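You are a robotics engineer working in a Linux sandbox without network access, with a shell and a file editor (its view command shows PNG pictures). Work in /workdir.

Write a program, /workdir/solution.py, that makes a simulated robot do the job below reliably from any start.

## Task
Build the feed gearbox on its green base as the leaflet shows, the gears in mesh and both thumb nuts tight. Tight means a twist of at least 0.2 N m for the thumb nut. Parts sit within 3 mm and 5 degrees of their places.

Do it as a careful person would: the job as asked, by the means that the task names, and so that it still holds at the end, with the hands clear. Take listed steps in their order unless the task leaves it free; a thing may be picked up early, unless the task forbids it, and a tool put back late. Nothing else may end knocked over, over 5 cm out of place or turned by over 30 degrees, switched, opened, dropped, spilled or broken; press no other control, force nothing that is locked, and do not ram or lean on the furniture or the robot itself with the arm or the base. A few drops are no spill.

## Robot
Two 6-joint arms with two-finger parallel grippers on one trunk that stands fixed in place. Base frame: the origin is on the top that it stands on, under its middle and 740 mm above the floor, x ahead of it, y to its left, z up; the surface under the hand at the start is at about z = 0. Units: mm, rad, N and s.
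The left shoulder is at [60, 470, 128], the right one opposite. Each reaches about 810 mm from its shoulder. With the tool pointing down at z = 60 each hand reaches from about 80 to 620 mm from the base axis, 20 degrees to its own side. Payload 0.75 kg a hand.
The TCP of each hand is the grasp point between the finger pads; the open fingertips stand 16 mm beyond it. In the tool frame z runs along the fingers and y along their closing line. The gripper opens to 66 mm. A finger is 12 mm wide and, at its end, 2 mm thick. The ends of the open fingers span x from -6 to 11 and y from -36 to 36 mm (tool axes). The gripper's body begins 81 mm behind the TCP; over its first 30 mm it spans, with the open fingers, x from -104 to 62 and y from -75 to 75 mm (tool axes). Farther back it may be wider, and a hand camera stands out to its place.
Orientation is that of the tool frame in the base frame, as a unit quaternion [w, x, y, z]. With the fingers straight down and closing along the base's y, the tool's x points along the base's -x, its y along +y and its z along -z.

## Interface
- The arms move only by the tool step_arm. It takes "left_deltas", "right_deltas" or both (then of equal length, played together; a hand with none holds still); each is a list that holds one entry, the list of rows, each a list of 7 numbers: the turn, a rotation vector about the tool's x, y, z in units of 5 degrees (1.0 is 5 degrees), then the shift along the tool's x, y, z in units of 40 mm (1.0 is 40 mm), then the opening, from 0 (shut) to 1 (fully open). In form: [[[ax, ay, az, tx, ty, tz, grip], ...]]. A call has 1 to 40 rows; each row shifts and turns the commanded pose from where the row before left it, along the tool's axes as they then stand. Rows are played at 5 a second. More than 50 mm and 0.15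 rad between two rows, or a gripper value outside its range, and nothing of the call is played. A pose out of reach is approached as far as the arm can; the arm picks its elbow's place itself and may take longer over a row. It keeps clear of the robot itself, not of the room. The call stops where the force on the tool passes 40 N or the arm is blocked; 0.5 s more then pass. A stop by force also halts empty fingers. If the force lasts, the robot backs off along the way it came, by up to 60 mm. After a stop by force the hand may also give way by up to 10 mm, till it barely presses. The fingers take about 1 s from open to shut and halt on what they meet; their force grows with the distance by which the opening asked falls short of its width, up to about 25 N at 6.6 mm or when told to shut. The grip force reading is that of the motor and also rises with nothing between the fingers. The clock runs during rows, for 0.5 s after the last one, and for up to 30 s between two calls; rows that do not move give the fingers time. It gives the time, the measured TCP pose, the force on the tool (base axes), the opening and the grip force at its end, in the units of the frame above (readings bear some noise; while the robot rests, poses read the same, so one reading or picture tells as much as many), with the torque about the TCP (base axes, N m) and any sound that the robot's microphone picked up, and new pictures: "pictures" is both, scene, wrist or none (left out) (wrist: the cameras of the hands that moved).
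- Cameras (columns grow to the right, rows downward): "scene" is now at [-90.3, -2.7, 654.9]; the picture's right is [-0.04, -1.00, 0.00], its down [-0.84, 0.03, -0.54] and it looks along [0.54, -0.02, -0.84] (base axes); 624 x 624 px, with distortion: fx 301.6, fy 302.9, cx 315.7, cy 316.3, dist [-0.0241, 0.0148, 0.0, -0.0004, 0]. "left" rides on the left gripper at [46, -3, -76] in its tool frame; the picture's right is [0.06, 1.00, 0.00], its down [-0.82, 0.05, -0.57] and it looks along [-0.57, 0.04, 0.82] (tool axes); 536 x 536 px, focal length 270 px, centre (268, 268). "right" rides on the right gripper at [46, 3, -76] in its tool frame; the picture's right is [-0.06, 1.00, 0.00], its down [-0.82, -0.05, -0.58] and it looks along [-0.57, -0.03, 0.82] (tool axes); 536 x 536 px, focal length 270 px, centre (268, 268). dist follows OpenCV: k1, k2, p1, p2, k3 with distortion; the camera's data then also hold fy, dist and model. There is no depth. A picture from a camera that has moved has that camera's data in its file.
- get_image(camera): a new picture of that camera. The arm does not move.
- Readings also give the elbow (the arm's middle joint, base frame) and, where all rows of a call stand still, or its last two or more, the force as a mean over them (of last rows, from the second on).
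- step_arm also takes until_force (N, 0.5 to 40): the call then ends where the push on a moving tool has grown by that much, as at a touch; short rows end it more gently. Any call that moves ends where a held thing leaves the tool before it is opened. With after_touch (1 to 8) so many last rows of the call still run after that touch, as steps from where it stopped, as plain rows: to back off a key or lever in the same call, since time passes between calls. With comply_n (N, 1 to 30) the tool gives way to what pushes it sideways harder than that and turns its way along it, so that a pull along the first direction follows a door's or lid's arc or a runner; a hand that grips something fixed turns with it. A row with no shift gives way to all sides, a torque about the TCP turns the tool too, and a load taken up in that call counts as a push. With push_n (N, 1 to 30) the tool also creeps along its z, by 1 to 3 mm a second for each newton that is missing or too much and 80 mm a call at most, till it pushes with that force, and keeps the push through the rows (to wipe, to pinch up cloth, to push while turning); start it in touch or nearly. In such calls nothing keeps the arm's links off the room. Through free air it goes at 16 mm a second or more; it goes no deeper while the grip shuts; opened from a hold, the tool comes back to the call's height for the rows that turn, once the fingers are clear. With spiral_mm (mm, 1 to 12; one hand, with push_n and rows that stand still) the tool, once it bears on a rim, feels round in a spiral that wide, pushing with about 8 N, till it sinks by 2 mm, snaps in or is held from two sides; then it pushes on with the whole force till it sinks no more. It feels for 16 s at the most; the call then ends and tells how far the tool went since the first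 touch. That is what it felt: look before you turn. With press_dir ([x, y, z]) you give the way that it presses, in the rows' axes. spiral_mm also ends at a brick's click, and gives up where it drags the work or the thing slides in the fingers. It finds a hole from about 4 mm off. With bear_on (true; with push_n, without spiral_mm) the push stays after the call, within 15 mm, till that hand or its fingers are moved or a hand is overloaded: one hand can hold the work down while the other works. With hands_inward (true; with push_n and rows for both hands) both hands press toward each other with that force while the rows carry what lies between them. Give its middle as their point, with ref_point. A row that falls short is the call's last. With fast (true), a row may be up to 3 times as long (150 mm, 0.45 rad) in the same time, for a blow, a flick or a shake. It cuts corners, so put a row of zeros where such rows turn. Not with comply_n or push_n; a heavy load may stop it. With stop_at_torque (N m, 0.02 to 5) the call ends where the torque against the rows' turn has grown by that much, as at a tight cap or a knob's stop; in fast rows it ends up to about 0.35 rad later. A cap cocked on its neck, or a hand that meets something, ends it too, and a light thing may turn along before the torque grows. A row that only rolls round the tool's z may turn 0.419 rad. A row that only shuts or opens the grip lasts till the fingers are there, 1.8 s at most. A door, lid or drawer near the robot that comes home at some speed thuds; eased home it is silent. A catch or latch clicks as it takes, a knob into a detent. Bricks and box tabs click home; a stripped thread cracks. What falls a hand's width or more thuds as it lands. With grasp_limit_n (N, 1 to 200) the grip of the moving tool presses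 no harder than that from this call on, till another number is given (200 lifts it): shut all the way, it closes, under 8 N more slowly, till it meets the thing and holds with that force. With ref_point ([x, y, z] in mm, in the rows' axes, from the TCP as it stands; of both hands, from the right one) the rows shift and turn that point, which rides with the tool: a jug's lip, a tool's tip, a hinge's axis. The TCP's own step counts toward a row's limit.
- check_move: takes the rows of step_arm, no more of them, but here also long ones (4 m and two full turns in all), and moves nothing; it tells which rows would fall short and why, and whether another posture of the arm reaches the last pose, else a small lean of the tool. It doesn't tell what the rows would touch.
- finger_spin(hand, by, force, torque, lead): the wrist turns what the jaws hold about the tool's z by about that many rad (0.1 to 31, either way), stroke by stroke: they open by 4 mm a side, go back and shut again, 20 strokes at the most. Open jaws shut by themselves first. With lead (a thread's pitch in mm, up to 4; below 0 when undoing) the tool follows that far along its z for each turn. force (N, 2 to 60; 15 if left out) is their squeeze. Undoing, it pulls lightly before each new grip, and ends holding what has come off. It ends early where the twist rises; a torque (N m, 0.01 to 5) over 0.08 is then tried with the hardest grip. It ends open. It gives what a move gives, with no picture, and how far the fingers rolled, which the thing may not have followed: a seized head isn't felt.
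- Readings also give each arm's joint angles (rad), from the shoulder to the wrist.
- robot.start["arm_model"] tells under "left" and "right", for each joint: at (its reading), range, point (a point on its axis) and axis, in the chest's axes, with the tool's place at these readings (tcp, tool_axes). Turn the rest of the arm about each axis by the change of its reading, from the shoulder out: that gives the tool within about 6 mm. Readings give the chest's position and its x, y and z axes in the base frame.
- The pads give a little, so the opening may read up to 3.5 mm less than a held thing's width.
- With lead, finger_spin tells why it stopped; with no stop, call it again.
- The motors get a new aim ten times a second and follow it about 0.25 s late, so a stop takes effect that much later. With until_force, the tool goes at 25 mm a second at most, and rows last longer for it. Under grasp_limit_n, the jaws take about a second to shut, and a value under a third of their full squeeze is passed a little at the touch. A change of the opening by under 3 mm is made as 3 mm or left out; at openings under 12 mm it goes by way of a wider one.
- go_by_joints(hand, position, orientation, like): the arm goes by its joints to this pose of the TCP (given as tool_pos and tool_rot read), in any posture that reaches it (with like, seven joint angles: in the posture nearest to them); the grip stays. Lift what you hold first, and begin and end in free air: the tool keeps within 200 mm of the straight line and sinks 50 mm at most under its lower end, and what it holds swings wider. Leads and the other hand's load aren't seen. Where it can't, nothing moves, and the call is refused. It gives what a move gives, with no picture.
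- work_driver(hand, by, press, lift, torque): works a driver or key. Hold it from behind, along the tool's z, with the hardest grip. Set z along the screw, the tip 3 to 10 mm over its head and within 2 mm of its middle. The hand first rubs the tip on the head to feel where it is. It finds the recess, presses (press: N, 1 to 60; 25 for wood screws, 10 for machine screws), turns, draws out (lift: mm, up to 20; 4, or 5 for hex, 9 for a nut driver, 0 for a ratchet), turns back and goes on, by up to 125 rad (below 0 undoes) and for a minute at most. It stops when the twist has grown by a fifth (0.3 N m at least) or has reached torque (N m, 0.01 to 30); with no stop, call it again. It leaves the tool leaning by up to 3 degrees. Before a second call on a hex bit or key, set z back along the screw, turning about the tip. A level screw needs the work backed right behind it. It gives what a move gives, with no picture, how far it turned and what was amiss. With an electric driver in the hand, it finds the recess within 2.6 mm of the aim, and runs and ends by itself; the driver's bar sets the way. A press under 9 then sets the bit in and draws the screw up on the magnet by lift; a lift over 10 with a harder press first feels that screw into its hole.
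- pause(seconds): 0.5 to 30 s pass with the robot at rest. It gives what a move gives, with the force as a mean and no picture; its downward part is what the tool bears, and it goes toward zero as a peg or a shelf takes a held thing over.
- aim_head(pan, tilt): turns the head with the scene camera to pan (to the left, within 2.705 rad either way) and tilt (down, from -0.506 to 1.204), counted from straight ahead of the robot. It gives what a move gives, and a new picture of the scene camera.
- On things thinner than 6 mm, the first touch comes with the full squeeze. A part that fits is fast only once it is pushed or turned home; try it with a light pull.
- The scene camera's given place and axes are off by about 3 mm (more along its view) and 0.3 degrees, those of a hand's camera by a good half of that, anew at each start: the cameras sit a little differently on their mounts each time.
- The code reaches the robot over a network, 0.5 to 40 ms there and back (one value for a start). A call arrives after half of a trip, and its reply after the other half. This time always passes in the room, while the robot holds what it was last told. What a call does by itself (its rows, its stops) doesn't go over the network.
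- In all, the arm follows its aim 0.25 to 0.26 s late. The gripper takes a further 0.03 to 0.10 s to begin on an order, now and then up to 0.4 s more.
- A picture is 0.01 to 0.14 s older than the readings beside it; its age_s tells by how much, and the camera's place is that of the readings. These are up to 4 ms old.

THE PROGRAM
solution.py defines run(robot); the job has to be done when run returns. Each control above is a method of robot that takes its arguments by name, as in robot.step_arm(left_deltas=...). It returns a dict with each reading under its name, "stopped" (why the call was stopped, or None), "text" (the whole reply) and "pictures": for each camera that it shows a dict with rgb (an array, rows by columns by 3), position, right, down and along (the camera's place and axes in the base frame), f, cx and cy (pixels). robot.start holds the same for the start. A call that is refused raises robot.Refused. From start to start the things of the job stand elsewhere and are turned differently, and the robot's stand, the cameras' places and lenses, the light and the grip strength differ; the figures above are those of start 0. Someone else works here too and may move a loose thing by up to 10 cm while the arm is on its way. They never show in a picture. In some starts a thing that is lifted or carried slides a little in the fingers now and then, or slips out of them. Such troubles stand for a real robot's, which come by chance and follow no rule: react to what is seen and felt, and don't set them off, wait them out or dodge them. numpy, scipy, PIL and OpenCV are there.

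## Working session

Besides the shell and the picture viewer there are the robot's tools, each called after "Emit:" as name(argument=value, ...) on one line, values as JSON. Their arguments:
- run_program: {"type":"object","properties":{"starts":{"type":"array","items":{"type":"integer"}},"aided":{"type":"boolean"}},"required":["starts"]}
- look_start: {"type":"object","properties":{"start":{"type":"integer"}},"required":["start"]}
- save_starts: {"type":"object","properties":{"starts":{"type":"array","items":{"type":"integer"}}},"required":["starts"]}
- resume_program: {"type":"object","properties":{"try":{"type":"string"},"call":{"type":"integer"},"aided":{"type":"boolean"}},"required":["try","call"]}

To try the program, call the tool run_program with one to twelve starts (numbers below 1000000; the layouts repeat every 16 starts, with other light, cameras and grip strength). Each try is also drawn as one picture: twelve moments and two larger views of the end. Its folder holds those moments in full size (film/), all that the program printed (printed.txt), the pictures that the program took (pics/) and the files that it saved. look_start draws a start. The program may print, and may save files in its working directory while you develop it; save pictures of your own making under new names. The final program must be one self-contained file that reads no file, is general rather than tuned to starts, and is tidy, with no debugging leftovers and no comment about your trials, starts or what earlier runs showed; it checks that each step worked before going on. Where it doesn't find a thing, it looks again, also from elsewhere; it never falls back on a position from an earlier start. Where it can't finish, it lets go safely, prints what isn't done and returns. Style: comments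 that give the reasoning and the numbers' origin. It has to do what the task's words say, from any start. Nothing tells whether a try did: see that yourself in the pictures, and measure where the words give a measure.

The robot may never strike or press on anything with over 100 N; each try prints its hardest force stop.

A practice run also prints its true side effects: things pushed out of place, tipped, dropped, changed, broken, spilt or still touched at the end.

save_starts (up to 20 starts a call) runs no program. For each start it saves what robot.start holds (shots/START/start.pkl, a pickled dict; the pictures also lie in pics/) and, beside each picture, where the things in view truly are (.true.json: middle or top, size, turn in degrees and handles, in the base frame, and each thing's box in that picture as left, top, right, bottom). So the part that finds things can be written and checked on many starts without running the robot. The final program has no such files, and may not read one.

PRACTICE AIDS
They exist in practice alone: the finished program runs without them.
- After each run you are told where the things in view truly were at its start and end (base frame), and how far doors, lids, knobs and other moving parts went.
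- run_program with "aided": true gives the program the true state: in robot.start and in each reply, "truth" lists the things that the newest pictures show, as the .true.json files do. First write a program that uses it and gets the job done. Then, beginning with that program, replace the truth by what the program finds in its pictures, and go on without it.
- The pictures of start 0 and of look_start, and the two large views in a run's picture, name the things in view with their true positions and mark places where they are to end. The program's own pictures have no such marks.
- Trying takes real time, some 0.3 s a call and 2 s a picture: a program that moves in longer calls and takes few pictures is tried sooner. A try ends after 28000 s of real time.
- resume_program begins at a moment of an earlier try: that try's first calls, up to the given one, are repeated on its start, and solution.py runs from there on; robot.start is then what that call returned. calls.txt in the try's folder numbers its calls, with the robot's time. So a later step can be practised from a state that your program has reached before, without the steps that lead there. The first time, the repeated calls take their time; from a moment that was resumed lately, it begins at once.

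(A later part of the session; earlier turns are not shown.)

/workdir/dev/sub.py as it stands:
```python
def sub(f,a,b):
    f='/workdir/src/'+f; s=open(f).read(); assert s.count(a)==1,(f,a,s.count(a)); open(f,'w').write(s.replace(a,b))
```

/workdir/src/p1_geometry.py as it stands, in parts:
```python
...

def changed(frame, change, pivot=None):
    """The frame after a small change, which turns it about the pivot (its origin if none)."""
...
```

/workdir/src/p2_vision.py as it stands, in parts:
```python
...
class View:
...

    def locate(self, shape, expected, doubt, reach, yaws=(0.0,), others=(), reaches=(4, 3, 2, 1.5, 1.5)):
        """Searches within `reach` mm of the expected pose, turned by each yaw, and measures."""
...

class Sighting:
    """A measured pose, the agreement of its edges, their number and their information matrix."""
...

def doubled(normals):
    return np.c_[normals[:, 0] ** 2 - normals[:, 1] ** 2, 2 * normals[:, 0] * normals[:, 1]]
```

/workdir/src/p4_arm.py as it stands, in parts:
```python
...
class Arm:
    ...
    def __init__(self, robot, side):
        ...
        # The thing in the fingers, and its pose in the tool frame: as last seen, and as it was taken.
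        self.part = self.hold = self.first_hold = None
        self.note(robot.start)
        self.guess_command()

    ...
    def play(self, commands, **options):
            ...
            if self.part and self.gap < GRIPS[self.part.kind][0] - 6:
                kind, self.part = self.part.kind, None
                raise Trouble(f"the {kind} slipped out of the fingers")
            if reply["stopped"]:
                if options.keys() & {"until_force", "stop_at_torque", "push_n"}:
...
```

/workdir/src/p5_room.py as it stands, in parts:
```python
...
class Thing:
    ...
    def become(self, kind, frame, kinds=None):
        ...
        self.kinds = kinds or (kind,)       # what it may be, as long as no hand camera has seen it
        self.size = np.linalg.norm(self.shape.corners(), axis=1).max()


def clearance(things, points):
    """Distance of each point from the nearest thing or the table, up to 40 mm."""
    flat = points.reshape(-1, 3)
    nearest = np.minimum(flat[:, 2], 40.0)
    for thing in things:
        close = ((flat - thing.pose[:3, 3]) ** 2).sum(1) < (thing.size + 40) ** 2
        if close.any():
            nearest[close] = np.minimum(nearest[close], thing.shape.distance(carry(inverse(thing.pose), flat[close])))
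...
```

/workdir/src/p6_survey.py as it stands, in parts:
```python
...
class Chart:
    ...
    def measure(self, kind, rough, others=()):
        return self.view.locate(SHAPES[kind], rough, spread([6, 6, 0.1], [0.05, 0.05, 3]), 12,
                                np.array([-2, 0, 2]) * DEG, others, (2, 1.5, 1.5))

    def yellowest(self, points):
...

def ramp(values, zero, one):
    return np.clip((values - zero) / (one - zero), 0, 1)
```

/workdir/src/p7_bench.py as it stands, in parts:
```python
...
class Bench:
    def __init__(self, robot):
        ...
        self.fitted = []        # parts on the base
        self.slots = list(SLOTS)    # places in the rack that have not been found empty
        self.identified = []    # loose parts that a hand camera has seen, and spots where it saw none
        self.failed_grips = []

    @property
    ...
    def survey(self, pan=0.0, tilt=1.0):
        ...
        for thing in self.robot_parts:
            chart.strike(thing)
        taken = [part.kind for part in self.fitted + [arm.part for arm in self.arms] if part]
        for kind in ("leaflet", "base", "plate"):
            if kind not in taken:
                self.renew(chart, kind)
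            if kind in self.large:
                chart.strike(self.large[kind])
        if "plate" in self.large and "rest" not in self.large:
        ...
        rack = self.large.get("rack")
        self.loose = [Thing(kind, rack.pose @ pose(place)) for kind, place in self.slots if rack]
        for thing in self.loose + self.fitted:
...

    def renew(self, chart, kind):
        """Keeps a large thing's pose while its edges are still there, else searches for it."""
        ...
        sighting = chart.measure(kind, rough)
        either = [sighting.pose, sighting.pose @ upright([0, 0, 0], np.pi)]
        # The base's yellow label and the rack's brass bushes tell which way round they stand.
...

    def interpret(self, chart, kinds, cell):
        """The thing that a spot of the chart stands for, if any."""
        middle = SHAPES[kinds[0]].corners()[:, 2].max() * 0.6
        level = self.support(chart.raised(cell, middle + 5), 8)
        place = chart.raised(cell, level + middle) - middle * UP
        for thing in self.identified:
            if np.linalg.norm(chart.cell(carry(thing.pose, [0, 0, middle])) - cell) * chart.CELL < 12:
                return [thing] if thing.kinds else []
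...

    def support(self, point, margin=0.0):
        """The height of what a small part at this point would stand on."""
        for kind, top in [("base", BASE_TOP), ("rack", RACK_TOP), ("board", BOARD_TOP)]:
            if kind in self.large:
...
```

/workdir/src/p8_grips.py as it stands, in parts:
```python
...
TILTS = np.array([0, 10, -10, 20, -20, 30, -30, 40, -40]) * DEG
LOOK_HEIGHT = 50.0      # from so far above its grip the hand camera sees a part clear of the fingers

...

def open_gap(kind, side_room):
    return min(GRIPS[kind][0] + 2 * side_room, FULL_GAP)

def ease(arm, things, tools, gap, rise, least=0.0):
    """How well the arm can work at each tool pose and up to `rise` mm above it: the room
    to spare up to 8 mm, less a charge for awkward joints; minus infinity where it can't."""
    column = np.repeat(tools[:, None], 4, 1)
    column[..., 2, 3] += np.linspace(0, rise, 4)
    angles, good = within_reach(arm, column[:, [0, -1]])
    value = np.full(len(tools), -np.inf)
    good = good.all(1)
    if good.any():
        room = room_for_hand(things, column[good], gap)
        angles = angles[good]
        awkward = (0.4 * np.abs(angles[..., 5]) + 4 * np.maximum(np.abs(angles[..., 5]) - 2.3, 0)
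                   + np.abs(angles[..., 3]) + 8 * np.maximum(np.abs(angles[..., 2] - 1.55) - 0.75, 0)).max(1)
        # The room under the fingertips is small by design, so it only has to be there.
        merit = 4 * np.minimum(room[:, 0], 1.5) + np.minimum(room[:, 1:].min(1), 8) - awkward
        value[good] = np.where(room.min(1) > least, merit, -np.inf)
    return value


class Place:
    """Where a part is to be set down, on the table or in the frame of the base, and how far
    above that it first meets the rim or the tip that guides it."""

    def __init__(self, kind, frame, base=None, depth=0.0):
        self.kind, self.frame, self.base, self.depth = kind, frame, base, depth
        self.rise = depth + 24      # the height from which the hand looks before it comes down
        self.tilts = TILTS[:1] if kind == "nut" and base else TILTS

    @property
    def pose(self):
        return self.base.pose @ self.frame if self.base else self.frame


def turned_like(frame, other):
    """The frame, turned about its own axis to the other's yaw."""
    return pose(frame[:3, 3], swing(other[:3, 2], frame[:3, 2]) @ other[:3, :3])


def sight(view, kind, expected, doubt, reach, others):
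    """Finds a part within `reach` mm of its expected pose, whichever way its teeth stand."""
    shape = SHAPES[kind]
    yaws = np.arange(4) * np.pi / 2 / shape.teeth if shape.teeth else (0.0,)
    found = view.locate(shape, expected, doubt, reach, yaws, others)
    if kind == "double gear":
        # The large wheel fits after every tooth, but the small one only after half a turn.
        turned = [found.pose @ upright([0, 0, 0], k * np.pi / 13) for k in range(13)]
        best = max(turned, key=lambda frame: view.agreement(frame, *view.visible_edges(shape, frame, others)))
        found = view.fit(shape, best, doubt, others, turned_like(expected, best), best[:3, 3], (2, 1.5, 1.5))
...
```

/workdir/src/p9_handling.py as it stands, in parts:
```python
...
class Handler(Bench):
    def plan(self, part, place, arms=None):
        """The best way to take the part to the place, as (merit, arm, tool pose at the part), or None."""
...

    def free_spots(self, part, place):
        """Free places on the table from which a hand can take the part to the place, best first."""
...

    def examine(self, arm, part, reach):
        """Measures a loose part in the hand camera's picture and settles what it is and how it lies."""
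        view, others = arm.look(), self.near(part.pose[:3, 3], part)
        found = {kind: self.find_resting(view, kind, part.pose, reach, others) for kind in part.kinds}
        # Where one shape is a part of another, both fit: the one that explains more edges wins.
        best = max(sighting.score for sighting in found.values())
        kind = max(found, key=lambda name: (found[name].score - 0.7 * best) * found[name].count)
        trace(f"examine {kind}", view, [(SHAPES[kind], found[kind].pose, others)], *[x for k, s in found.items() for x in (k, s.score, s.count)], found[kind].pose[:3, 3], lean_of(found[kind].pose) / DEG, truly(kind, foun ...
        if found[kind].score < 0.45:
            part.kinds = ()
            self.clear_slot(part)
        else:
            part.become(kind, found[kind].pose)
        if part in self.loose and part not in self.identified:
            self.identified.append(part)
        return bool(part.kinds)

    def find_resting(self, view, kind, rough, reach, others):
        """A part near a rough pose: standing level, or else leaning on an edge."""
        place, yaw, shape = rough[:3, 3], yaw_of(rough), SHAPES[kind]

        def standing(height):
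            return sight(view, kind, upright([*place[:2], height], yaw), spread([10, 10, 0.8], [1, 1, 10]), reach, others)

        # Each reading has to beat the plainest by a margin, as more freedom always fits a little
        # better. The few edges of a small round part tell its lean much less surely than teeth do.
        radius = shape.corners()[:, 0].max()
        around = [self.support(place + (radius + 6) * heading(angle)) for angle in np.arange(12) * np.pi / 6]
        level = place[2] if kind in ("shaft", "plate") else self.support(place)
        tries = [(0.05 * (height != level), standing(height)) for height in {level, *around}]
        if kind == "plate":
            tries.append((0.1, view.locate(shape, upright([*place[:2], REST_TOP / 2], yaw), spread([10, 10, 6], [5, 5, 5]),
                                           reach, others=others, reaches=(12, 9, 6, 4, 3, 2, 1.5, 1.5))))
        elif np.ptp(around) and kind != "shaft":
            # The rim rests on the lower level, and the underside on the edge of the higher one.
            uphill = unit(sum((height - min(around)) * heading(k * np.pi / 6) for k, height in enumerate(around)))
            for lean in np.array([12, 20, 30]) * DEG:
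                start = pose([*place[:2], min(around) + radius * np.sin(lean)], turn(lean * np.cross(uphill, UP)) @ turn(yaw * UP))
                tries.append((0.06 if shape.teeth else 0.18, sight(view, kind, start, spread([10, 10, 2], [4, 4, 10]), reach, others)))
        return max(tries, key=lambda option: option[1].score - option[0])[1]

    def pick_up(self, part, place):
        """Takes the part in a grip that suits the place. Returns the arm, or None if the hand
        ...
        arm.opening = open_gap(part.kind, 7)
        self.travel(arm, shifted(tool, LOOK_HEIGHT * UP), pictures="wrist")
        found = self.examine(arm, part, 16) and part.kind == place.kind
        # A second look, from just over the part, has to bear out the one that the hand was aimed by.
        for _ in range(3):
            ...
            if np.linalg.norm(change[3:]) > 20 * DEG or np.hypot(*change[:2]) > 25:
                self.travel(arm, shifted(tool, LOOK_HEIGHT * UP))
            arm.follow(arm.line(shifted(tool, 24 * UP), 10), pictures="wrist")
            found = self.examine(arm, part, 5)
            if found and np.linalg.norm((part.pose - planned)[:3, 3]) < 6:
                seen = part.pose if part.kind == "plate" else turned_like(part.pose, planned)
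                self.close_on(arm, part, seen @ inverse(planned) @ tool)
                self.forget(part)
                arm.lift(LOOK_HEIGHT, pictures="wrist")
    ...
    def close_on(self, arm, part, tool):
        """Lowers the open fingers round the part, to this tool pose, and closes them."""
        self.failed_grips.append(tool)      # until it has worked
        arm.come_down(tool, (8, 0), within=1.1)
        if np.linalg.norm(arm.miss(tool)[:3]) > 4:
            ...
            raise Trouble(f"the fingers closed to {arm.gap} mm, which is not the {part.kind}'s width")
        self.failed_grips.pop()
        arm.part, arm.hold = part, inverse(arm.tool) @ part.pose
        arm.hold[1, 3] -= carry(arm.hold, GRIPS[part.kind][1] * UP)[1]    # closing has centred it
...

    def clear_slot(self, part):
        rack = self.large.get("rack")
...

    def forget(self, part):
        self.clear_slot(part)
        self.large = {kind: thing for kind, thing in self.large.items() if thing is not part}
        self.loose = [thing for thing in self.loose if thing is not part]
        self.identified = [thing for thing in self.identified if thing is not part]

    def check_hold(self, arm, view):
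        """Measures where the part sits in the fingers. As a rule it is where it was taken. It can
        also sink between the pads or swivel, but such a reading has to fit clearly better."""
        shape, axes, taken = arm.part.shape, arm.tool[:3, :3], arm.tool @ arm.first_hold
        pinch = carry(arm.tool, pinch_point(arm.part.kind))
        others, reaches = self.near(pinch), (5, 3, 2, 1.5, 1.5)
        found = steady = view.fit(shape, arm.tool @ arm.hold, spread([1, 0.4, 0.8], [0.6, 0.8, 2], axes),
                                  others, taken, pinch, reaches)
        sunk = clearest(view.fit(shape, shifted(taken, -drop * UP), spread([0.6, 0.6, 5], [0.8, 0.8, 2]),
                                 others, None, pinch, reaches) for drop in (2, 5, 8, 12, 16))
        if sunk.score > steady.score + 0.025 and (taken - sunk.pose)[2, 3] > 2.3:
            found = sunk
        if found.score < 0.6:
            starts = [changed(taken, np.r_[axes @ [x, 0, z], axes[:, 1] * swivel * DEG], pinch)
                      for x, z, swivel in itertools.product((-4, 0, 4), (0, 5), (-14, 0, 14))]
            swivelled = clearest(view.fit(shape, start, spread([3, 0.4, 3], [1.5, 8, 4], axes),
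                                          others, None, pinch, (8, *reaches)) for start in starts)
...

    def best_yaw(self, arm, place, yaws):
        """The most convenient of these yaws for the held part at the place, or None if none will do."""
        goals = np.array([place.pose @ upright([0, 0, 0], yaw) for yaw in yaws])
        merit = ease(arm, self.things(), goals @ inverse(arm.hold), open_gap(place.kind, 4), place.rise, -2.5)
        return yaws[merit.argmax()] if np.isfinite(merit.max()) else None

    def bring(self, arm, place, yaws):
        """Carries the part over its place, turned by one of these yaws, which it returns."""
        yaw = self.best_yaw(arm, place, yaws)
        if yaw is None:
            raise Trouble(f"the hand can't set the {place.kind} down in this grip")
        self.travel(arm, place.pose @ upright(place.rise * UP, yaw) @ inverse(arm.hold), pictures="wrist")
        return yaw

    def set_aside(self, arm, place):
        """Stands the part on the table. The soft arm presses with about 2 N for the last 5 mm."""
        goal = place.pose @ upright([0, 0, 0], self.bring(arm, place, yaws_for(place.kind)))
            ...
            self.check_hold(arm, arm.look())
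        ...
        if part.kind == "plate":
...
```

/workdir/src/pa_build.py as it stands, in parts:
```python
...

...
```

View /tmp/m.png

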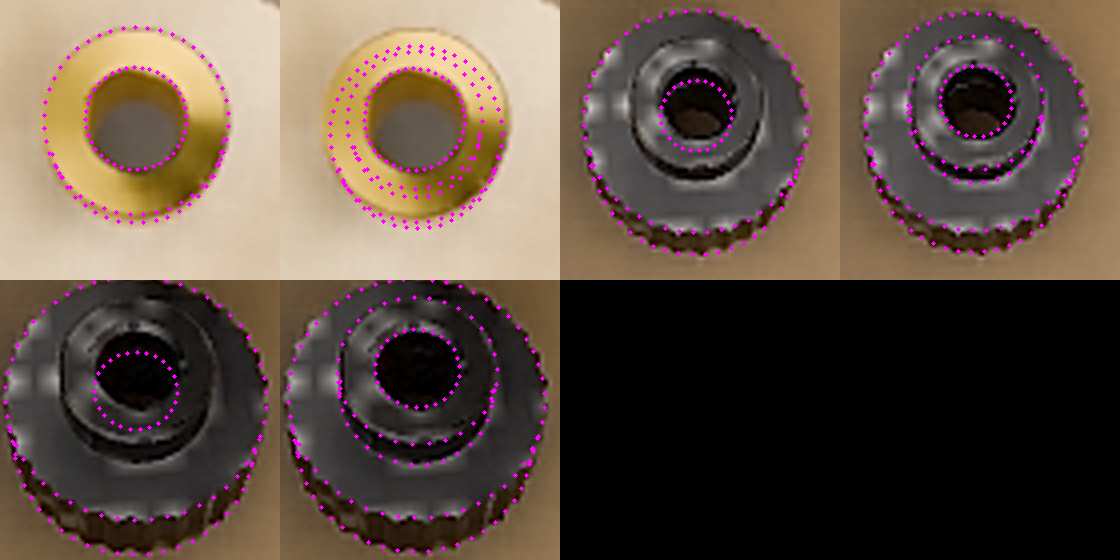

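```bash
cd /workdir; cat > /tmp/e6.py <<'E'
exec(open('/workdir/dev/sub.py').read())
def between(f,a,b,new):
    f='/workdir/src/'+f;s=open(f).read();i=s.index(a);j=s.index(b,i) if b else len(s);open(f,'w').write(s[:i]+new+s[j:])
# ---------------- vision: locate takes candidate poses
between('p2_vision.py','    def locate(','class Sighting','''    def locate(self, shape, candidates, doubt, reach, others=(), reaches=(4, 3, 2, 1.5, 1.5)):
        """Searches within `reach` mm of each of these poses, and measures the best finds."""
        slid = sorted(((*self.slide(shape, frame, reach, others), frame) for frame in candidates), key=lambda s: -s[0])
        return clearest(self.fit(shape, start, doubt, others, frame, start[:3, 3], reaches) for _, start, frame in slid[:3])


''')
sub('p1_geometry.py','''def changed(frame''','''def spun(frame, yaws):
    """The frame, turned about its own z by each of these angles."""
    return np.array([frame @ upright([0, 0, 0], yaw) for yaw in yaws])


def changed(frame''')
sub('p6_survey.py','''        return self.view.locate(SHAPES[kind], rough, spread([6, 6, 0.1], [0.05, 0.05, 3]), 12,
                                np.array([-2, 0, 2]) * DEG, others, (2, 1.5, 1.5))
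''','''        return self.view.locate(SHAPES[kind], spun(rough, [-2 * DEG, 0, 2 * DEG]),
                                spread([6, 6, 0.1], [0.05, 0.05, 3]), 12, others, (2, 1.5, 1.5))
''')
sub('p6_survey.py','''

def ramp(''','''
    def changes(self, earlier):
        """Cells at which something small has come or gone since an earlier chart, the clearest first."""
        steps = [self.red - earlier.red, self.yellow - earlier.yellow, (self.bright - earlier.bright) / 2]
        change = sum(np.abs(cv2.blur(step - np.median(step), (3, 3))) for step in steps)
        return [cell for _, cell in self.spots(np.minimum(change, 0.5), 11, 0.08)]


def ramp(''')
sub('p7_bench.py','either = [sighting.pose, sighting.pose @ upright([0, 0, 0], np.pi)]','either = spun(sighting.pose, [0, np.pi])')
sub('pa_build.py','view.locate(self.base.shape, level, spread([10, 10, 1.2], [0.3, 0.3, 3]), 25, np.arange(-9, 10, 3) * DEG, others)','view.locate(self.base.shape, spun(level, np.arange(-9, 10, 3) * DEG), spread([10, 10, 1.2], [0.3, 0.3, 3]), 25, others)')
# ---------------- things
sub('p5_room.py','''        self.size = np.linalg.norm(self.shape.corners(), axis=1).max()
''','''        self.size = np.linalg.norm(self.shape.corners(), axis=1).max()

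    @property
    def middle(self):
        return carry(self.pose, self.shape.corners()[:, 2].max() / 2 * UP)

    @property
    def tumbled(self):
        return lean_of(self.pose) > 38 * DEG
''')
sub('p4_arm.py','''        self.part = self.hold = self.first_hold = None
''','''        self.part = self.hold = self.first_hold = None
        self.lost = None    # a part that has slipped out and is not looked for yet, and where it did
''')
sub('p4_arm.py','''                kind, self.part = self.part.kind, None
                raise Trouble(f"the {kind} slipped out of the fingers")
''','''                self.lost, self.part = (self.part, self.tool[:3, 3]), None
                raise Trouble("it slipped out of the fingers")
''')
# ---------------- bench
sub('p7_bench.py','''        self.slots = list(SLOTS)    # places in the rack that have not been found empty
        self.identified = []    # loose parts that a hand camera has seen, and spots where it saw none
        self.failed_grips = []
''','''        self.slots = list(SLOTS)    # places in the rack that no hand camera has looked at yet
        self.identified = []    # loose parts that a hand camera has seen
        self.dismissed = []     # spots at which it saw none
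        self.suspects = []      # where a part that has fallen may be
        self.fallen = set()     # the kinds of which one has fallen
        self.failed_grips = []
        self.chart = None
''')
sub('p7_bench.py','''            chart.strike(thing)
        taken =''','''            chart.strike(thing)
        for arm in self.arms:
            if arm.lost:
                self.suspect(chart, *arm.lost)
            arm.lost = None
        self.chart = chart
        taken =''')
between('p7_bench.py','        self.loose = [Thing(kind, rack.pose','    def renew(','''        self.loose = self.identified + [Thing(kind, rack.pose @ pose(place)) for kind, place in self.slots if rack]
        for thing in self.loose + self.fitted:
            chart.strike(thing)
        spotted = [self.interpret(chart, kinds, cell) for kinds, cell in chart.find_small()]
        self.loose += [thing for thing in spotted
                       if all(np.linalg.norm(thing.middle - spot) > 12 for spot in self.dismissed)]

    def suspect(self, chart, part, point):
        """Lists where a part may have come to rest that slipped out at this point: where it was
        taken from, wherever the table has changed since, and under the point."""
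        changed_spots = [self.interpret(chart, (part.kind,), cell) for cell in chart.changes(self.chart)]
        self.suspects = [part] + [thing for thing in changed_spots if np.linalg.norm(thing.middle - part.middle) > 20
                                  and np.linalg.norm((thing.middle - point)[:2]) < 200][:3]
        self.suspects.append(Thing(part.kind, pose([*point[:2], self.support(point)])))
        self.fallen.add(part.kind)
        trace("suspects", None, (), [t.pose[:3, 3].astype(int).tolist() for t in self.suspects])

''')
between('p7_bench.py','    def interpret(','    def support(','''    def interpret(self, chart, kinds, cell):
        """The thing that a spot of the chart stands for. No part's visible middle is over 15 mm high."""
        middle = min(SHAPES[kinds[0]].corners()[:, 2].max() * 0.6, 15)
        level = self.support(chart.raised(cell, middle + 5), 8)
        return Thing(kinds[0], pose(chart.raised(cell, level + middle) - middle * UP), kinds)

''')
sub('p7_bench.py','[("base", BASE_TOP), ("rack", RACK_TOP), ("board", BOARD_TOP)]','[("base", BASE_TOP), ("rack", RACK_TOP), ("rest", REST_TOP), ("board", BOARD_TOP)]')
# ---------------- grips
sub('p8_grips.py','''LOOK_HEIGHT =''','''# To stand a part up or lay it over, the hand leans one way to take it and the other way to put it down.
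TURNING_TILTS = np.outer([20, 30, 40, 45, 50, 60, 70, 90, 130, 135, 140], [1, -1]).ravel() * DEG
LOOK_HEIGHT =''')
sub('p8_grips.py','''def open_gap(''','''def clear_of_floor(tools, part):
    """The tool poses, raised where the fingertips would come within 2.5 mm of what the part rests on."""
    floor = carry(part.pose, part.shape.corners())[:, 2].min()
    tips = (tools[:, 2] @ [[-2, 7], [0, 0], [16, 16], [1, 1]]).min(1)
    return tools + np.maximum(floor + 2.5 - tips, 0)[:, None, None] * np.outer([0, 0, 1, 0], [0, 0, 0, 1])


def open_gap(''')
between('p8_grips.py','def ease(','def turned_like(','''def ease(arm, things, tools, gap, rise, least=0.0):
    """How well the arm can work at each tool pose and up to `rise` mm above it: the room to spare
    up to 8 mm, less a charge for a leaning hand and awkward joints; minus infinity where it can't."""
    column = np.repeat(tools[:, None], 4, 1)
    column[..., 2, 3] += np.linspace(0, rise, 4)
    value = np.full(len(tools), -np.inf)
    tilt, slant = np.arccos(np.clip(-tools[:, 2, 2], -1, 1)), np.abs(tools[:, 2, 1])
    good = (tilt < 75 * DEG) & (slant < 0.4)
    if good.any():
        angles, reached = within_reach(arm, column[good][:, [0, -1]])
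        angles = angles[reached.all(1)]
        good[good] = reached.all(1)
    if good.any():
        room = room_for_hand(things, column[good], gap)
        awkward = (0.4 * np.abs(angles[..., 5]) + 4 * np.maximum(np.abs(angles[..., 5]) - 2.3, 0)
                   + np.abs(angles[..., 3]) + 8 * np.maximum(np.abs(angles[..., 2] - 1.55) - 0.75, 0)).max(1)
        # The room under the fingertips is small by design, so it only has to be there.
        merit = 4 * np.minimum(room[:, 0], 1.5) + np.minimum(room[:, 1:].min(1), 8)
        value[good] = np.where(room.min(1) > least, merit - awkward - 3 * tilt[good] - 30 * slant[good], -np.inf)
    return value


class Place:
    """Where a part is to be set down, on the table or in the frame of the base, and how far
    above that it first meets the rim or the tip that guides it."""

    def __init__(self, kind, frame, base=None, depth=0.0):
        self.kind, self.frame, self.base, self.depth = kind, frame, base, depth
        self.rise = depth + 24      # the height from which the hand looks before it comes down

    @property
    def pose(self):
        return self.base.pose @ self.frame if self.base else self.frame

    def tilts(self, part):
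        """The tilts of the grips that may take this part here. A nut is turned by rolling the wrist."""
        if part.tumbled:
            return TURNING_TILTS
        return TILTS[:1] if self.kind == "nut" and self.base else TILTS


''')
sub('p8_grips.py','''    found = view.locate(shape, expected, doubt, reach, yaws, others)''','''    found = view.locate(shape, spun(expected, yaws), doubt, reach, others)''')
sub('p8_grips.py','''        turned = [found.pose @ upright([0, 0, 0], k * np.pi / 13) for k in range(13)]
''','''        turned = spun(found.pose, np.arange(13) * np.pi / 13)
''')
# ---------------- handling
between('p9_handling.py','    def plan(','    def free_spots(','''    def merit(self, arm, things, tools, gap, rise, least=0.0):
        """The ease of these tool poses. Those within about 40 mm and 40 degrees of one that has failed come last."""
        return ease(arm, things, tools, gap, rise, least) - sum(
            15 * np.exp(-(((tools - failed) / [1, 1, 1, 40]) ** 2).sum((1, 2))) for failed in self.failed_grips)

    @contextlib.contextmanager
    def trying(self, tool):
        """Notes a tool pose as failed, unless what is tried with it runs through."""
        self.failed_grips.append(tool)
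        yield
        self.failed_grips.pop()

    def plan(self, part, place, arms=None):
        """The best way to take the part to the place, as (merit, arm, tool pose at the part), or None."""
        if part.tumbled and place.base:
            return None
        tilts = place.tilts(part)
        grips = np.array([grip_pose(part.kind, yaw, tilt) for tilt in tilts for yaw in yaws_for(part.kind)])
        tools, best = clear_of_floor(part.pose @ grips, part), None
        for arm in arms or self.arms:
            take = self.merit(arm, self.things(), tools, open_gap(part.kind, 7), LOOK_HEIGHT)
            if np.isinf(take).all():
                continue
            give = self.merit(arm, self.things(part), place.pose @ grips, open_gap(part.kind, 4), place.rise, -1)
            # A hand that is already over the part should not turn far from where it has measured.
            if arms:
                take -= 3 * np.linalg.norm(turn_vector(tools[:, :3, :3] @ arm.tool[:3, :3].T), axis=1)
            merit = take.reshape(len(tilts), -1) + give.reshape(len(tilts), -1).max(1, keepdims=True)
            if np.isfinite(merit.max()) and (best is None or merit.max() > best[0]):
                best = merit.max(), arm, tools[merit.argmax()]
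        return best

    def stages(self, part, place):
        """Where the part may be taken next on its way to the place, the most direct first: there,
        upright on the table, or, if it has tumbled, on its side so that it can then be stood up."""
        yield place
        spots = list(itertools.islice(self.free_spots(part, place), 25))
        yield from spots
        for spot in spots[:12:3] if part.tumbled else []:
            for bearing in np.arange(8) * np.pi / 4:
                lying = Place(part.kind, resting(part.kind, spot.pose[:3, 3], np.pi / 2, bearing))
                if self.plan(Thing(part.kind, lying.pose), spot, without=part):
                    yield lying

''')
sub('p9_handling.py','''    def plan(self, part, place, arms=None):''','''    def plan(self, part, place, arms=None, without=None):''')
sub('p9_handling.py','''self.merit(arm, self.things(), tools, open_gap(part.kind, 7), LOOK_HEIGHT)''','''self.merit(arm, self.things(without), tools, open_gap(part.kind, 7), LOOK_HEIGHT)''')
sub('p9_handling.py','''self.merit(arm, self.things(part), place.pose @ grips''','''self.merit(arm, self.things(part, without), place.pose @ grips''')
between('p9_handling.py','    def examine(','    def pick_up(','''    def examine(self, arm, part, reach):
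        """Measures a loose part in the hand camera's picture and settles what it is and how it lies."""
        view, others = arm.look(), self.near(part.middle, part)
        found = {kind: self.find_resting(view, arm, part, kind, reach, others) for kind in part.kinds}
        kind = max(found, key=lambda name: evidence(found[name], found.values()))
        trace(f"examine {kind}", view, [(SHAPES[kind], found[kind].pose, others)], *[x for k, s in found.items() for x in (k, s.score, s.count)], found[kind].pose[:3, 3], lean_of(found[kind].pose) / DEG, truly(kind, found[kind].pose))
        self.forget(part)
        if found[kind].score < (0.55 if lean_of(found[kind].pose) > 10 * DEG else 0.47):
            self.dismissed.append(part.middle)
            return False
        part.become(kind, found[kind].pose)
        self.note_loose(part)
        return True

    def find_resting(self, view, arm, part, kind, reach, others):
        """A part of this kind about where the given one is thought to be: standing level, leaning
        on an edge or tumbled over. Each reading has to beat the plainest one by a margin, as more
        freedom always fits a little better."""
        shape, middle = SHAPES[kind], part.middle
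        radius = shape.corners()[:, 0].max()
        around = [self.support(middle + (radius + 6) * heading(angle)) for angle in np.arange(12) * np.pi / 6]
        level = part.pose[2, 3] if kind in ("shaft", "plate") and not part.tumbled else self.support(middle)
        frames = {height: upright([*middle[:2], height], yaw_of(part.pose)) for height in {level, *around}}
        tries = [(0.05 * (height != level), sight(view, kind, frame, spread([10, 10, 0.8], [1, 1, 10]), reach, others))
                 for height, frame in frames.items()]
        if kind == "plate":
            tries.append((0.1, view.locate(shape, [upright([*middle[:2], REST_TOP / 2], yaw_of(part.pose))],
                                           spread([10, 10, 6], 5), reach, others, (12, 9, 6, 4, 3, 2, 1.5, 1.5))))
        elif np.ptp(around) and kind != "shaft":
            # The rim rests on the lower level and the underside on the edge of the higher one.
            # The few edges of a small round part tell its lean much less surely than teeth do.
            downhill = sum((max(around) - height) * heading(k * np.pi / 6) for k, height in enumerate(around))
            for lean in np.array([12, 20, 30]) * DEG:
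                frame = resting(kind, [*middle[:2], min(around)], lean, np.arctan2(downhill[1], downhill[0]))
                tries.append((0.06 if shape.teeth else 0.18,
                              sight(view, kind, frame, spread([10, 10, 2], [4, 4, 10]), reach, others)))
        found = best_after_margins(tries)
        if kind in TUMBLES and (kind in self.fallen or part.tumbled or found.score < 0.6):
            # Where both ends are alike, the top is the one that is easier to lean the hand toward.
            top = part.pose[:3, 2] if part.tumbled else arm.shoulder - middle
            bearings = np.arctan2(top[1], top[0]) + np.arange(-9, 9) * (10 if len(TUMBLES[kind]) == 1 else 20) * DEG
            ways = [found] + [
                view.locate(shape, [resting(kind, [*middle[:2], height], lean * DEG, bearing)
                                    for bearing in (bearings if lean < 180 else [0])],
                            spread([10, 10, 1], [1.5, 1.5, 10]), reach, others, (5, 4, 3, 2, 1.5, 1.5))
                for lean in TUMBLES[kind] for height in {self.support(middle), *around}]
            trace("ways", None, (), [(round(lean_of(w.pose) / DEG), round(w.score, 2), w.count) for w in ways])
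            found = max(ways, key=lambda sighting: evidence(sighting, ways))
        return found

    def inspect(self, part):
        """Looks at a part from wherever a hand has room."""
        options = []
        for arm in self.arms:
            tools = np.array([aimed(arm, part.middle, yaw * DEG, tilt * DEG, distance)
                              for yaw in range(0, 360, 30) for tilt in (0, 20) for distance in (170, 210)])
            merit = self.merit(arm, self.things(), tools, FULL_GAP, 0, 10)
            options.append((merit.max(), arm, tools[merit.argmax()]))
        merit, arm, tool = max(options, key=lambda option: option[0])
        if np.isinf(merit):
            self.forget(part)
            return self.dismissed.append(part.middle)
        arm.opening = FULL_GAP
        with self.trying(tool):
            self.travel(arm, tool, pictures="wrist")
        self.examine(arm, part, 30)

''')
sub('p9_handling.py','''        self.travel(arm, shifted(tool, LOOK_HEIGHT * UP), pictures="wrist")
        found = self.examine(arm, part, 16) and part.kind == place.kind
''','''        with self.trying(tool):
            self.travel(arm, shifted(tool, LOOK_HEIGHT * UP), pictures="wrist")
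        found = self.examine(arm, part, 30 if part.kind in self.fallen else 16) and part.kind == place.kind
''')
sub('p9_handling.py','''                self.travel(arm, shifted(tool, LOOK_HEIGHT * UP))
            arm.follow''','''                with self.trying(tool):
                    self.travel(arm, shifted(tool, LOOK_HEIGHT * UP))
            arm.follow''')
sub('p9_handling.py','''            if found and np.linalg.norm((part.pose - planned)[:3, 3]) < 6:''','''            if found and np.linalg.norm((part.pose - planned)[:3, 3]) < 6 and part.pose[:3, 2] @ planned[:3, 2] > 0.96:''')
sub('p9_handling.py','''                self.close_on(arm, part, seen @ inverse(planned) @ tool)
''','''                with self.trying(tool):
                    self.close_on(arm, part, seen @ inverse(planned) @ tool)
''')
sub('p9_handling.py','''        self.failed_grips.append(tool)      # until it has worked
''','')
sub('p9_handling.py','''        self.failed_grips.pop()
        arm.part,''','''        arm.part,''')
between('p9_handling.py','    def clear_slot(','    def check_hold(','''    def forget(self, part):
        """Takes a part off all the lists of what lies about."""
        rack = self.large.get("rack")
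        self.slots = [(kind, place) for kind, place in self.slots
                      if not rack or kind != part.kind or np.linalg.norm(carry(rack.pose, place) - part.pose[:3, 3]) > 10]
        self.large = {kind: thing for kind, thing in self.large.items() if thing is not part}
        self.loose, self.identified, self.suspects = ([thing for thing in things if thing is not part]
                                                      for things in (self.loose, self.identified, self.suspects))

    def note_loose(self, part):
        """Notes a part that has been seen from close by, in place of whatever was guessed to be there."""
        for thing in list(self.loose):
            if part.shape.distance(carry(inverse(part.pose), [thing.middle]))[0] < 6:
                self.forget(thing)
        self.suspects = []
        if part.kind == "plate":
            self.large["plate"] = part
        else:
            self.loose.append(part)
            self.identified.append(part)

''')
between('p9_handling.py','    def best_yaw(',None,'''    def best_yaw(self, arm, place, yaws):
        """The most convenient of these yaws for the held part at the place, or None if none will do."""
        tools = spun(place.pose, yaws) @ inverse(arm.hold)
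        merit = self.merit(arm, self.things(), tools, open_gap(place.kind, 4), place.rise, -2.5)
        return yaws[merit.argmax()] if np.isfinite(merit.max()) else None

    def bring(self, arm, place, yaws):
        """Carries the part over its place, turned by one of these yaws, which it returns."""
        yaw = self.best_yaw(arm, place, yaws)
        if yaw is None:
            raise Trouble("the hand can't set it down in this grip")
        tool = place.pose @ upright([0, 0, 0], yaw) @ inverse(arm.hold)
        self.travel(arm, shifted(tool, place.rise * UP), pictures="wrist")
        return yaw

    def set_aside(self, arm, place):
        """Puts the part on the table. The soft arm presses with about 2 N for the last 5 mm."""
        goal = place.pose @ upright([0, 0, 0], self.bring(arm, place, yaws_for(place.kind)))
        with contextlib.suppress(Trouble):      # it has to be put down however it is held
            self.check_hold(arm, arm.look())
        arm.follow(arm.line(shifted(goal, 6 * UP) @ inverse(arm.hold), 8))
        arm.follow(arm.line(shifted(goal, -5 * UP) @ inverse(arm.hold), 2), rest=2)
        part, arm.part = arm.part, None
        part.pose = shifted(goal, ((arm.tool @ arm.hold) - goal)[:3, 3] * [1, 1, 0])
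        trace("set aside", None, (), (arm.tool @ arm.hold)[:3, 3], goal[:3, 3], lean_of(goal) / DEG, np.arccos(-arm.tool[2, 2]) / DEG)
        self.note_loose(part)
        arm.grip(open_gap(part.kind, 4))
        arm.lift(LOOK_HEIGHT)
''')
sub('p2_vision.py','''def doubled(normals):''','''def best_after_margins(tries):
    """The clearest of (margin, sighting) pairs, when each has paid its margin."""
    return max(tries, key=lambda option: option[1].score - option[0])[1]


def evidence(sighting, rivals):
    """Where one shape is a part of another, both fit: the one that explains more edges wins."""
    return (sighting.score - 0.7 * clearest(rivals).score) * sighting.count


def doubled(normals):''')
# ---------------- building
between('pa_build.py','    def fetch(','    # ---------------------------------------------------------------- measuring','''    def fetch(self, place):
        """Brings a hand to hold a part for this place, and returns its arm."""
        stuck = []
        for _ in range(16):
            self.survey()
            parts = sorted((thing for thing in self.things(*self.fitted, *stuck) if place.kind in thing.kinds),
                           key=lambda thing: (thing.kinds.index(place.kind), len(thing.kinds), thing not in self.identified,
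                                              np.linalg.norm(thing.pose[:3, 3] - place.pose[:3, 3])))
            trace("survey", None, (), [(t.kind, t.pose[:2, 3].astype(int).tolist()) for t in parts])
            if not self.suspects + parts:
                self.dismissed = []
                raise Trouble("no hand can get at it" if stuck else "it was not found")
            part = (self.suspects + parts)[0]
            part.become(place.kind, part.pose, part.kinds)
            goal = next((goal for goal in self.stages(part, place) if self.plan(part, goal)), None)
            if goal:
                arm = self.pick_up(part, goal)
                if arm and goal is place:
                    return arm
                if arm:
                    self.set_aside(arm, goal)
            elif part in self.identified:
                stuck.append(part)
            else:
                self.inspect(part)
        raise Trouble("it could not be picked up")

''')
sub('pa_build.py','''        seen = max(tries, key=lambda option: option[1].score - option[0])[1]
''','''        seen = best_after_margins(tries)
''')
sub('pa_build.py','''                    part.pose = seen.pose
        trace("register"''','''                    self.note_fitted(part, seen.pose)
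        trace("register"''')
sub('pa_build.py','''    def measure_fitted(''','''    def note_fitted(self, part, seen):
        """A part on its seat is at a known height and level, whatever the picture says; only a shaft leans."""
        position = [*seen[:2, 3], part.place.pose[2, 3]]
        part.pose = pose(position, seen[:3, :3] if part.kind == "shaft" else turned_like(part.place.pose, seen)[:3, :3])
        if part not in self.fitted:
            self.fitted.append(part)
            self.suspects = []

    def measure_fitted(''')
sub('pa_build.py','return self.fitted.append(part)','return self.note_fitted(part, part.pose)')
sub('pa_build.py','''        self.close_on(arm, part, tool)
''','''        with self.trying(tool):
            self.close_on(arm, part, tool)
''')
between('pa_build.py','# The wrist\'s own friction','\n\n\nclass Builder','''# Twists on the nut in N m, beyond what the wrist reads while the nut runs free. The first leaves
# a fifth of margin over the 0.2 that are asked; the pads begin to slip at about the second.
TIGHT, VERY_TIGHT = 0.24, 0.29''')
between('pa_build.py','    def tighten(','    # ---------------------------------------------------------------- the whole job','''    def tighten(self, arm, drag):
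        """Adds twist in small steps, and returns the most that the nut has had. Pads that slip
        on the knurls walk off the nut, so it ends at the first signs of that."""
        start, twists = arm.tool[:3, 3], [0.0]
        for step in range(12):
            twists.append(self.turn_nut(arm, 0.04, 0.04, rest=2) - drag)
            trace("twist", None, (), twists[-1], arm.tool[:3, 3], arm.gap)
            most = np.convolve(twists, [0.5, 0.5], "valid").max()      # of two readings, against their noise
            running_free = step == 3 and most < 0.08
            slipping = most > TIGHT and twists[-1] < most or np.linalg.norm(arm.tool[:3, 3] - start) > 1.5
            if most > VERY_TIGHT or running_free or slipping:
                break
        return most

    def screw_on(self, arm, place):
        """Turns the nut down stroke by stroke, looking at it before each new grip, until it is tight."""
        tools = self.stroke_range(arm, place)
        # The last 0.5 rad of the range are kept for tightening; a call has room for 3.9 rad.
        stroke = min(0.1 * (len(tools) - 6), 3.9)
        height, drags, twist = min(self.offset(arm, place)[2], place.depth - 1), [0.1], 0.0
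        nut, arm.part = arm.part, None
        nut.place, nut.pose = place, arm.tool @ arm.hold
        trace_state("nut", self, arm, place, nut)
        # The thread takes about 40 rad. Once the nut bears, it is only turned in small steps.
        for _ in range(int(60 / stroke) + 6):
            gripped, bears = arm.tool[:3, 3], twist > 0.1
            if not bears:
                # Slowly, as a stop takes 0.25 s to act, and 0.3 rad past the seat the pads would slip.
                drags.append(self.turn_nut(arm, stroke, 0.1, stop_at_torque=0.15))
                trace("stroke", None, (), stroke, drags[-1], arm.tool[:3, 3], arm.gap, arm.reply["stopped"])
                height -= THREAD * stroke
                bears = arm.reply["stopped"] or drags[-1] > 0.2
            self.check_nut_grip(arm, gripped)
            twist = self.tighten(arm, np.median(np.abs(drags))) if bears else 0.0
            self.check_nut_grip(arm, gripped)
            arm.grip(open_gap("nut", 5))
            start = pose(arm.tool[:3, 3], tools[0][:3, :3])
            back = arm.angles_for(start)[0] - arm.angles
            arm.follow(arm.angles + np.linspace(0, 1, int(np.abs(back).max() / 0.14) + 6)[1:, None] * back, pictures="wrist")
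            seen = self.measure_fitted(self.register(arm), nut, height=max(height, 0))
            height = (inverse(place.pose) @ seen.pose)[2, 3]
            trace("nut seen", None, (), seen.score, (inverse(place.pose) @ seen.pose)[:3, 3], twist, truly("nut", seen.pose))
            if seen.score < 0.4:
                raise Trouble("it can't be made out on its stud")
            nut.pose = seen.pose
            # A nut that binds at the top of its thread gives twist as well, but it is seen
            # 7 to 9 mm over the plate, and a seated one 1 to 4 mm.
            if twist > TIGHT and height < 5.5:
                self.note_fitted(nut, nut.pose)
                return arm.lift(45)
            start[:3, 3] = carry(nut.pose, GRIPS["nut"][1] * UP) - start[:3, :3] @ pinch_point("nut")
            arm.come_down(start, (), pinch_point("nut"), 0.8)
            arm.grip(0)
            self.check_nut_grip(arm, start[:3, 3])
        raise Trouble("it did not become tight")

    def check_nut_grip(self, arm, gripped):
        """Fingers that have left the nut's middle would push the loose base about by the nut."""
        if arm.gap < GRIPS["nut"][0] - 2 or np.linalg.norm(arm.tool[:2, 3] - gripped[:2]) > 4:
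            raise Trouble("the fingers have come off it")

''')
E
python3 /tmp/e6.py && python3 -c "
exec(open('/workdir/dev/full.py').read())"; grep -n "Trouble(" src/*.py | cut -c1-170
```

```text
src/p4_arm.py:219:                raise Trouble("it slipped out of the fingers")
src/p4_arm.py:223:                raise Trouble(f"the {self.side} arm was {reply['stopped']}")
src/p5_room.py:85:        raise Trouble(f"the {arm.side} hand has no clear way")
src/p5_room.py:89:class Trouble(Exception):
src/p5_room.py:96:    raise Trouble(complaint)
src/p7_bench.py:39:            raise Trouble(f"the {arm.side} hand can't reach its goal")
src/p7_bench.py:184:            raise Trouble(f"the {arm.side} hand's camera could not make out the base")
src/p9_handling.py:170:            raise Trouble(f"the {arm.side} hand did not get down to the {part.kind}")
src/p9_handling.py:175:            raise Trouble(f"the fingers closed to {arm.gap} mm, which is not the {part.kind}'s width")
src/p9_handling.py:222:            raise Trouble(f"the {arm.part.kind} can't be made out in the fingers")
src/p9_handling.py:239:            raise Trouble("the hand can't set it down in this grip")
src/pa_build.py:38:                raise Trouble("no hand can get at it" if stuck else "it was not found")
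src/pa_build.py:52:        raise Trouble("it could not be picked up")
src/pa_build.py:73:            raise Trouble("the base is not where it was")
src/pa_build.py:184:        raise Trouble(f"the {place.kind} did not enter")
src/pa_build.py:232:            raise Trouble(f"the hand has no room to take the {part.kind} again")
src/pa_build.py:257:            raise Trouble("the hand has no room to turn the nut")
src/pa_build.py:310:                raise Trouble("it can't be made out on its stud")
src/pa_build.py:321:        raise Trouble("it did not become tight")
src/pa_build.py:326:            raise Trouble("the fingers have come off it")
src/pa_build.py:383:        raise Trouble(f"the {place.kind} could not be fitted")
```

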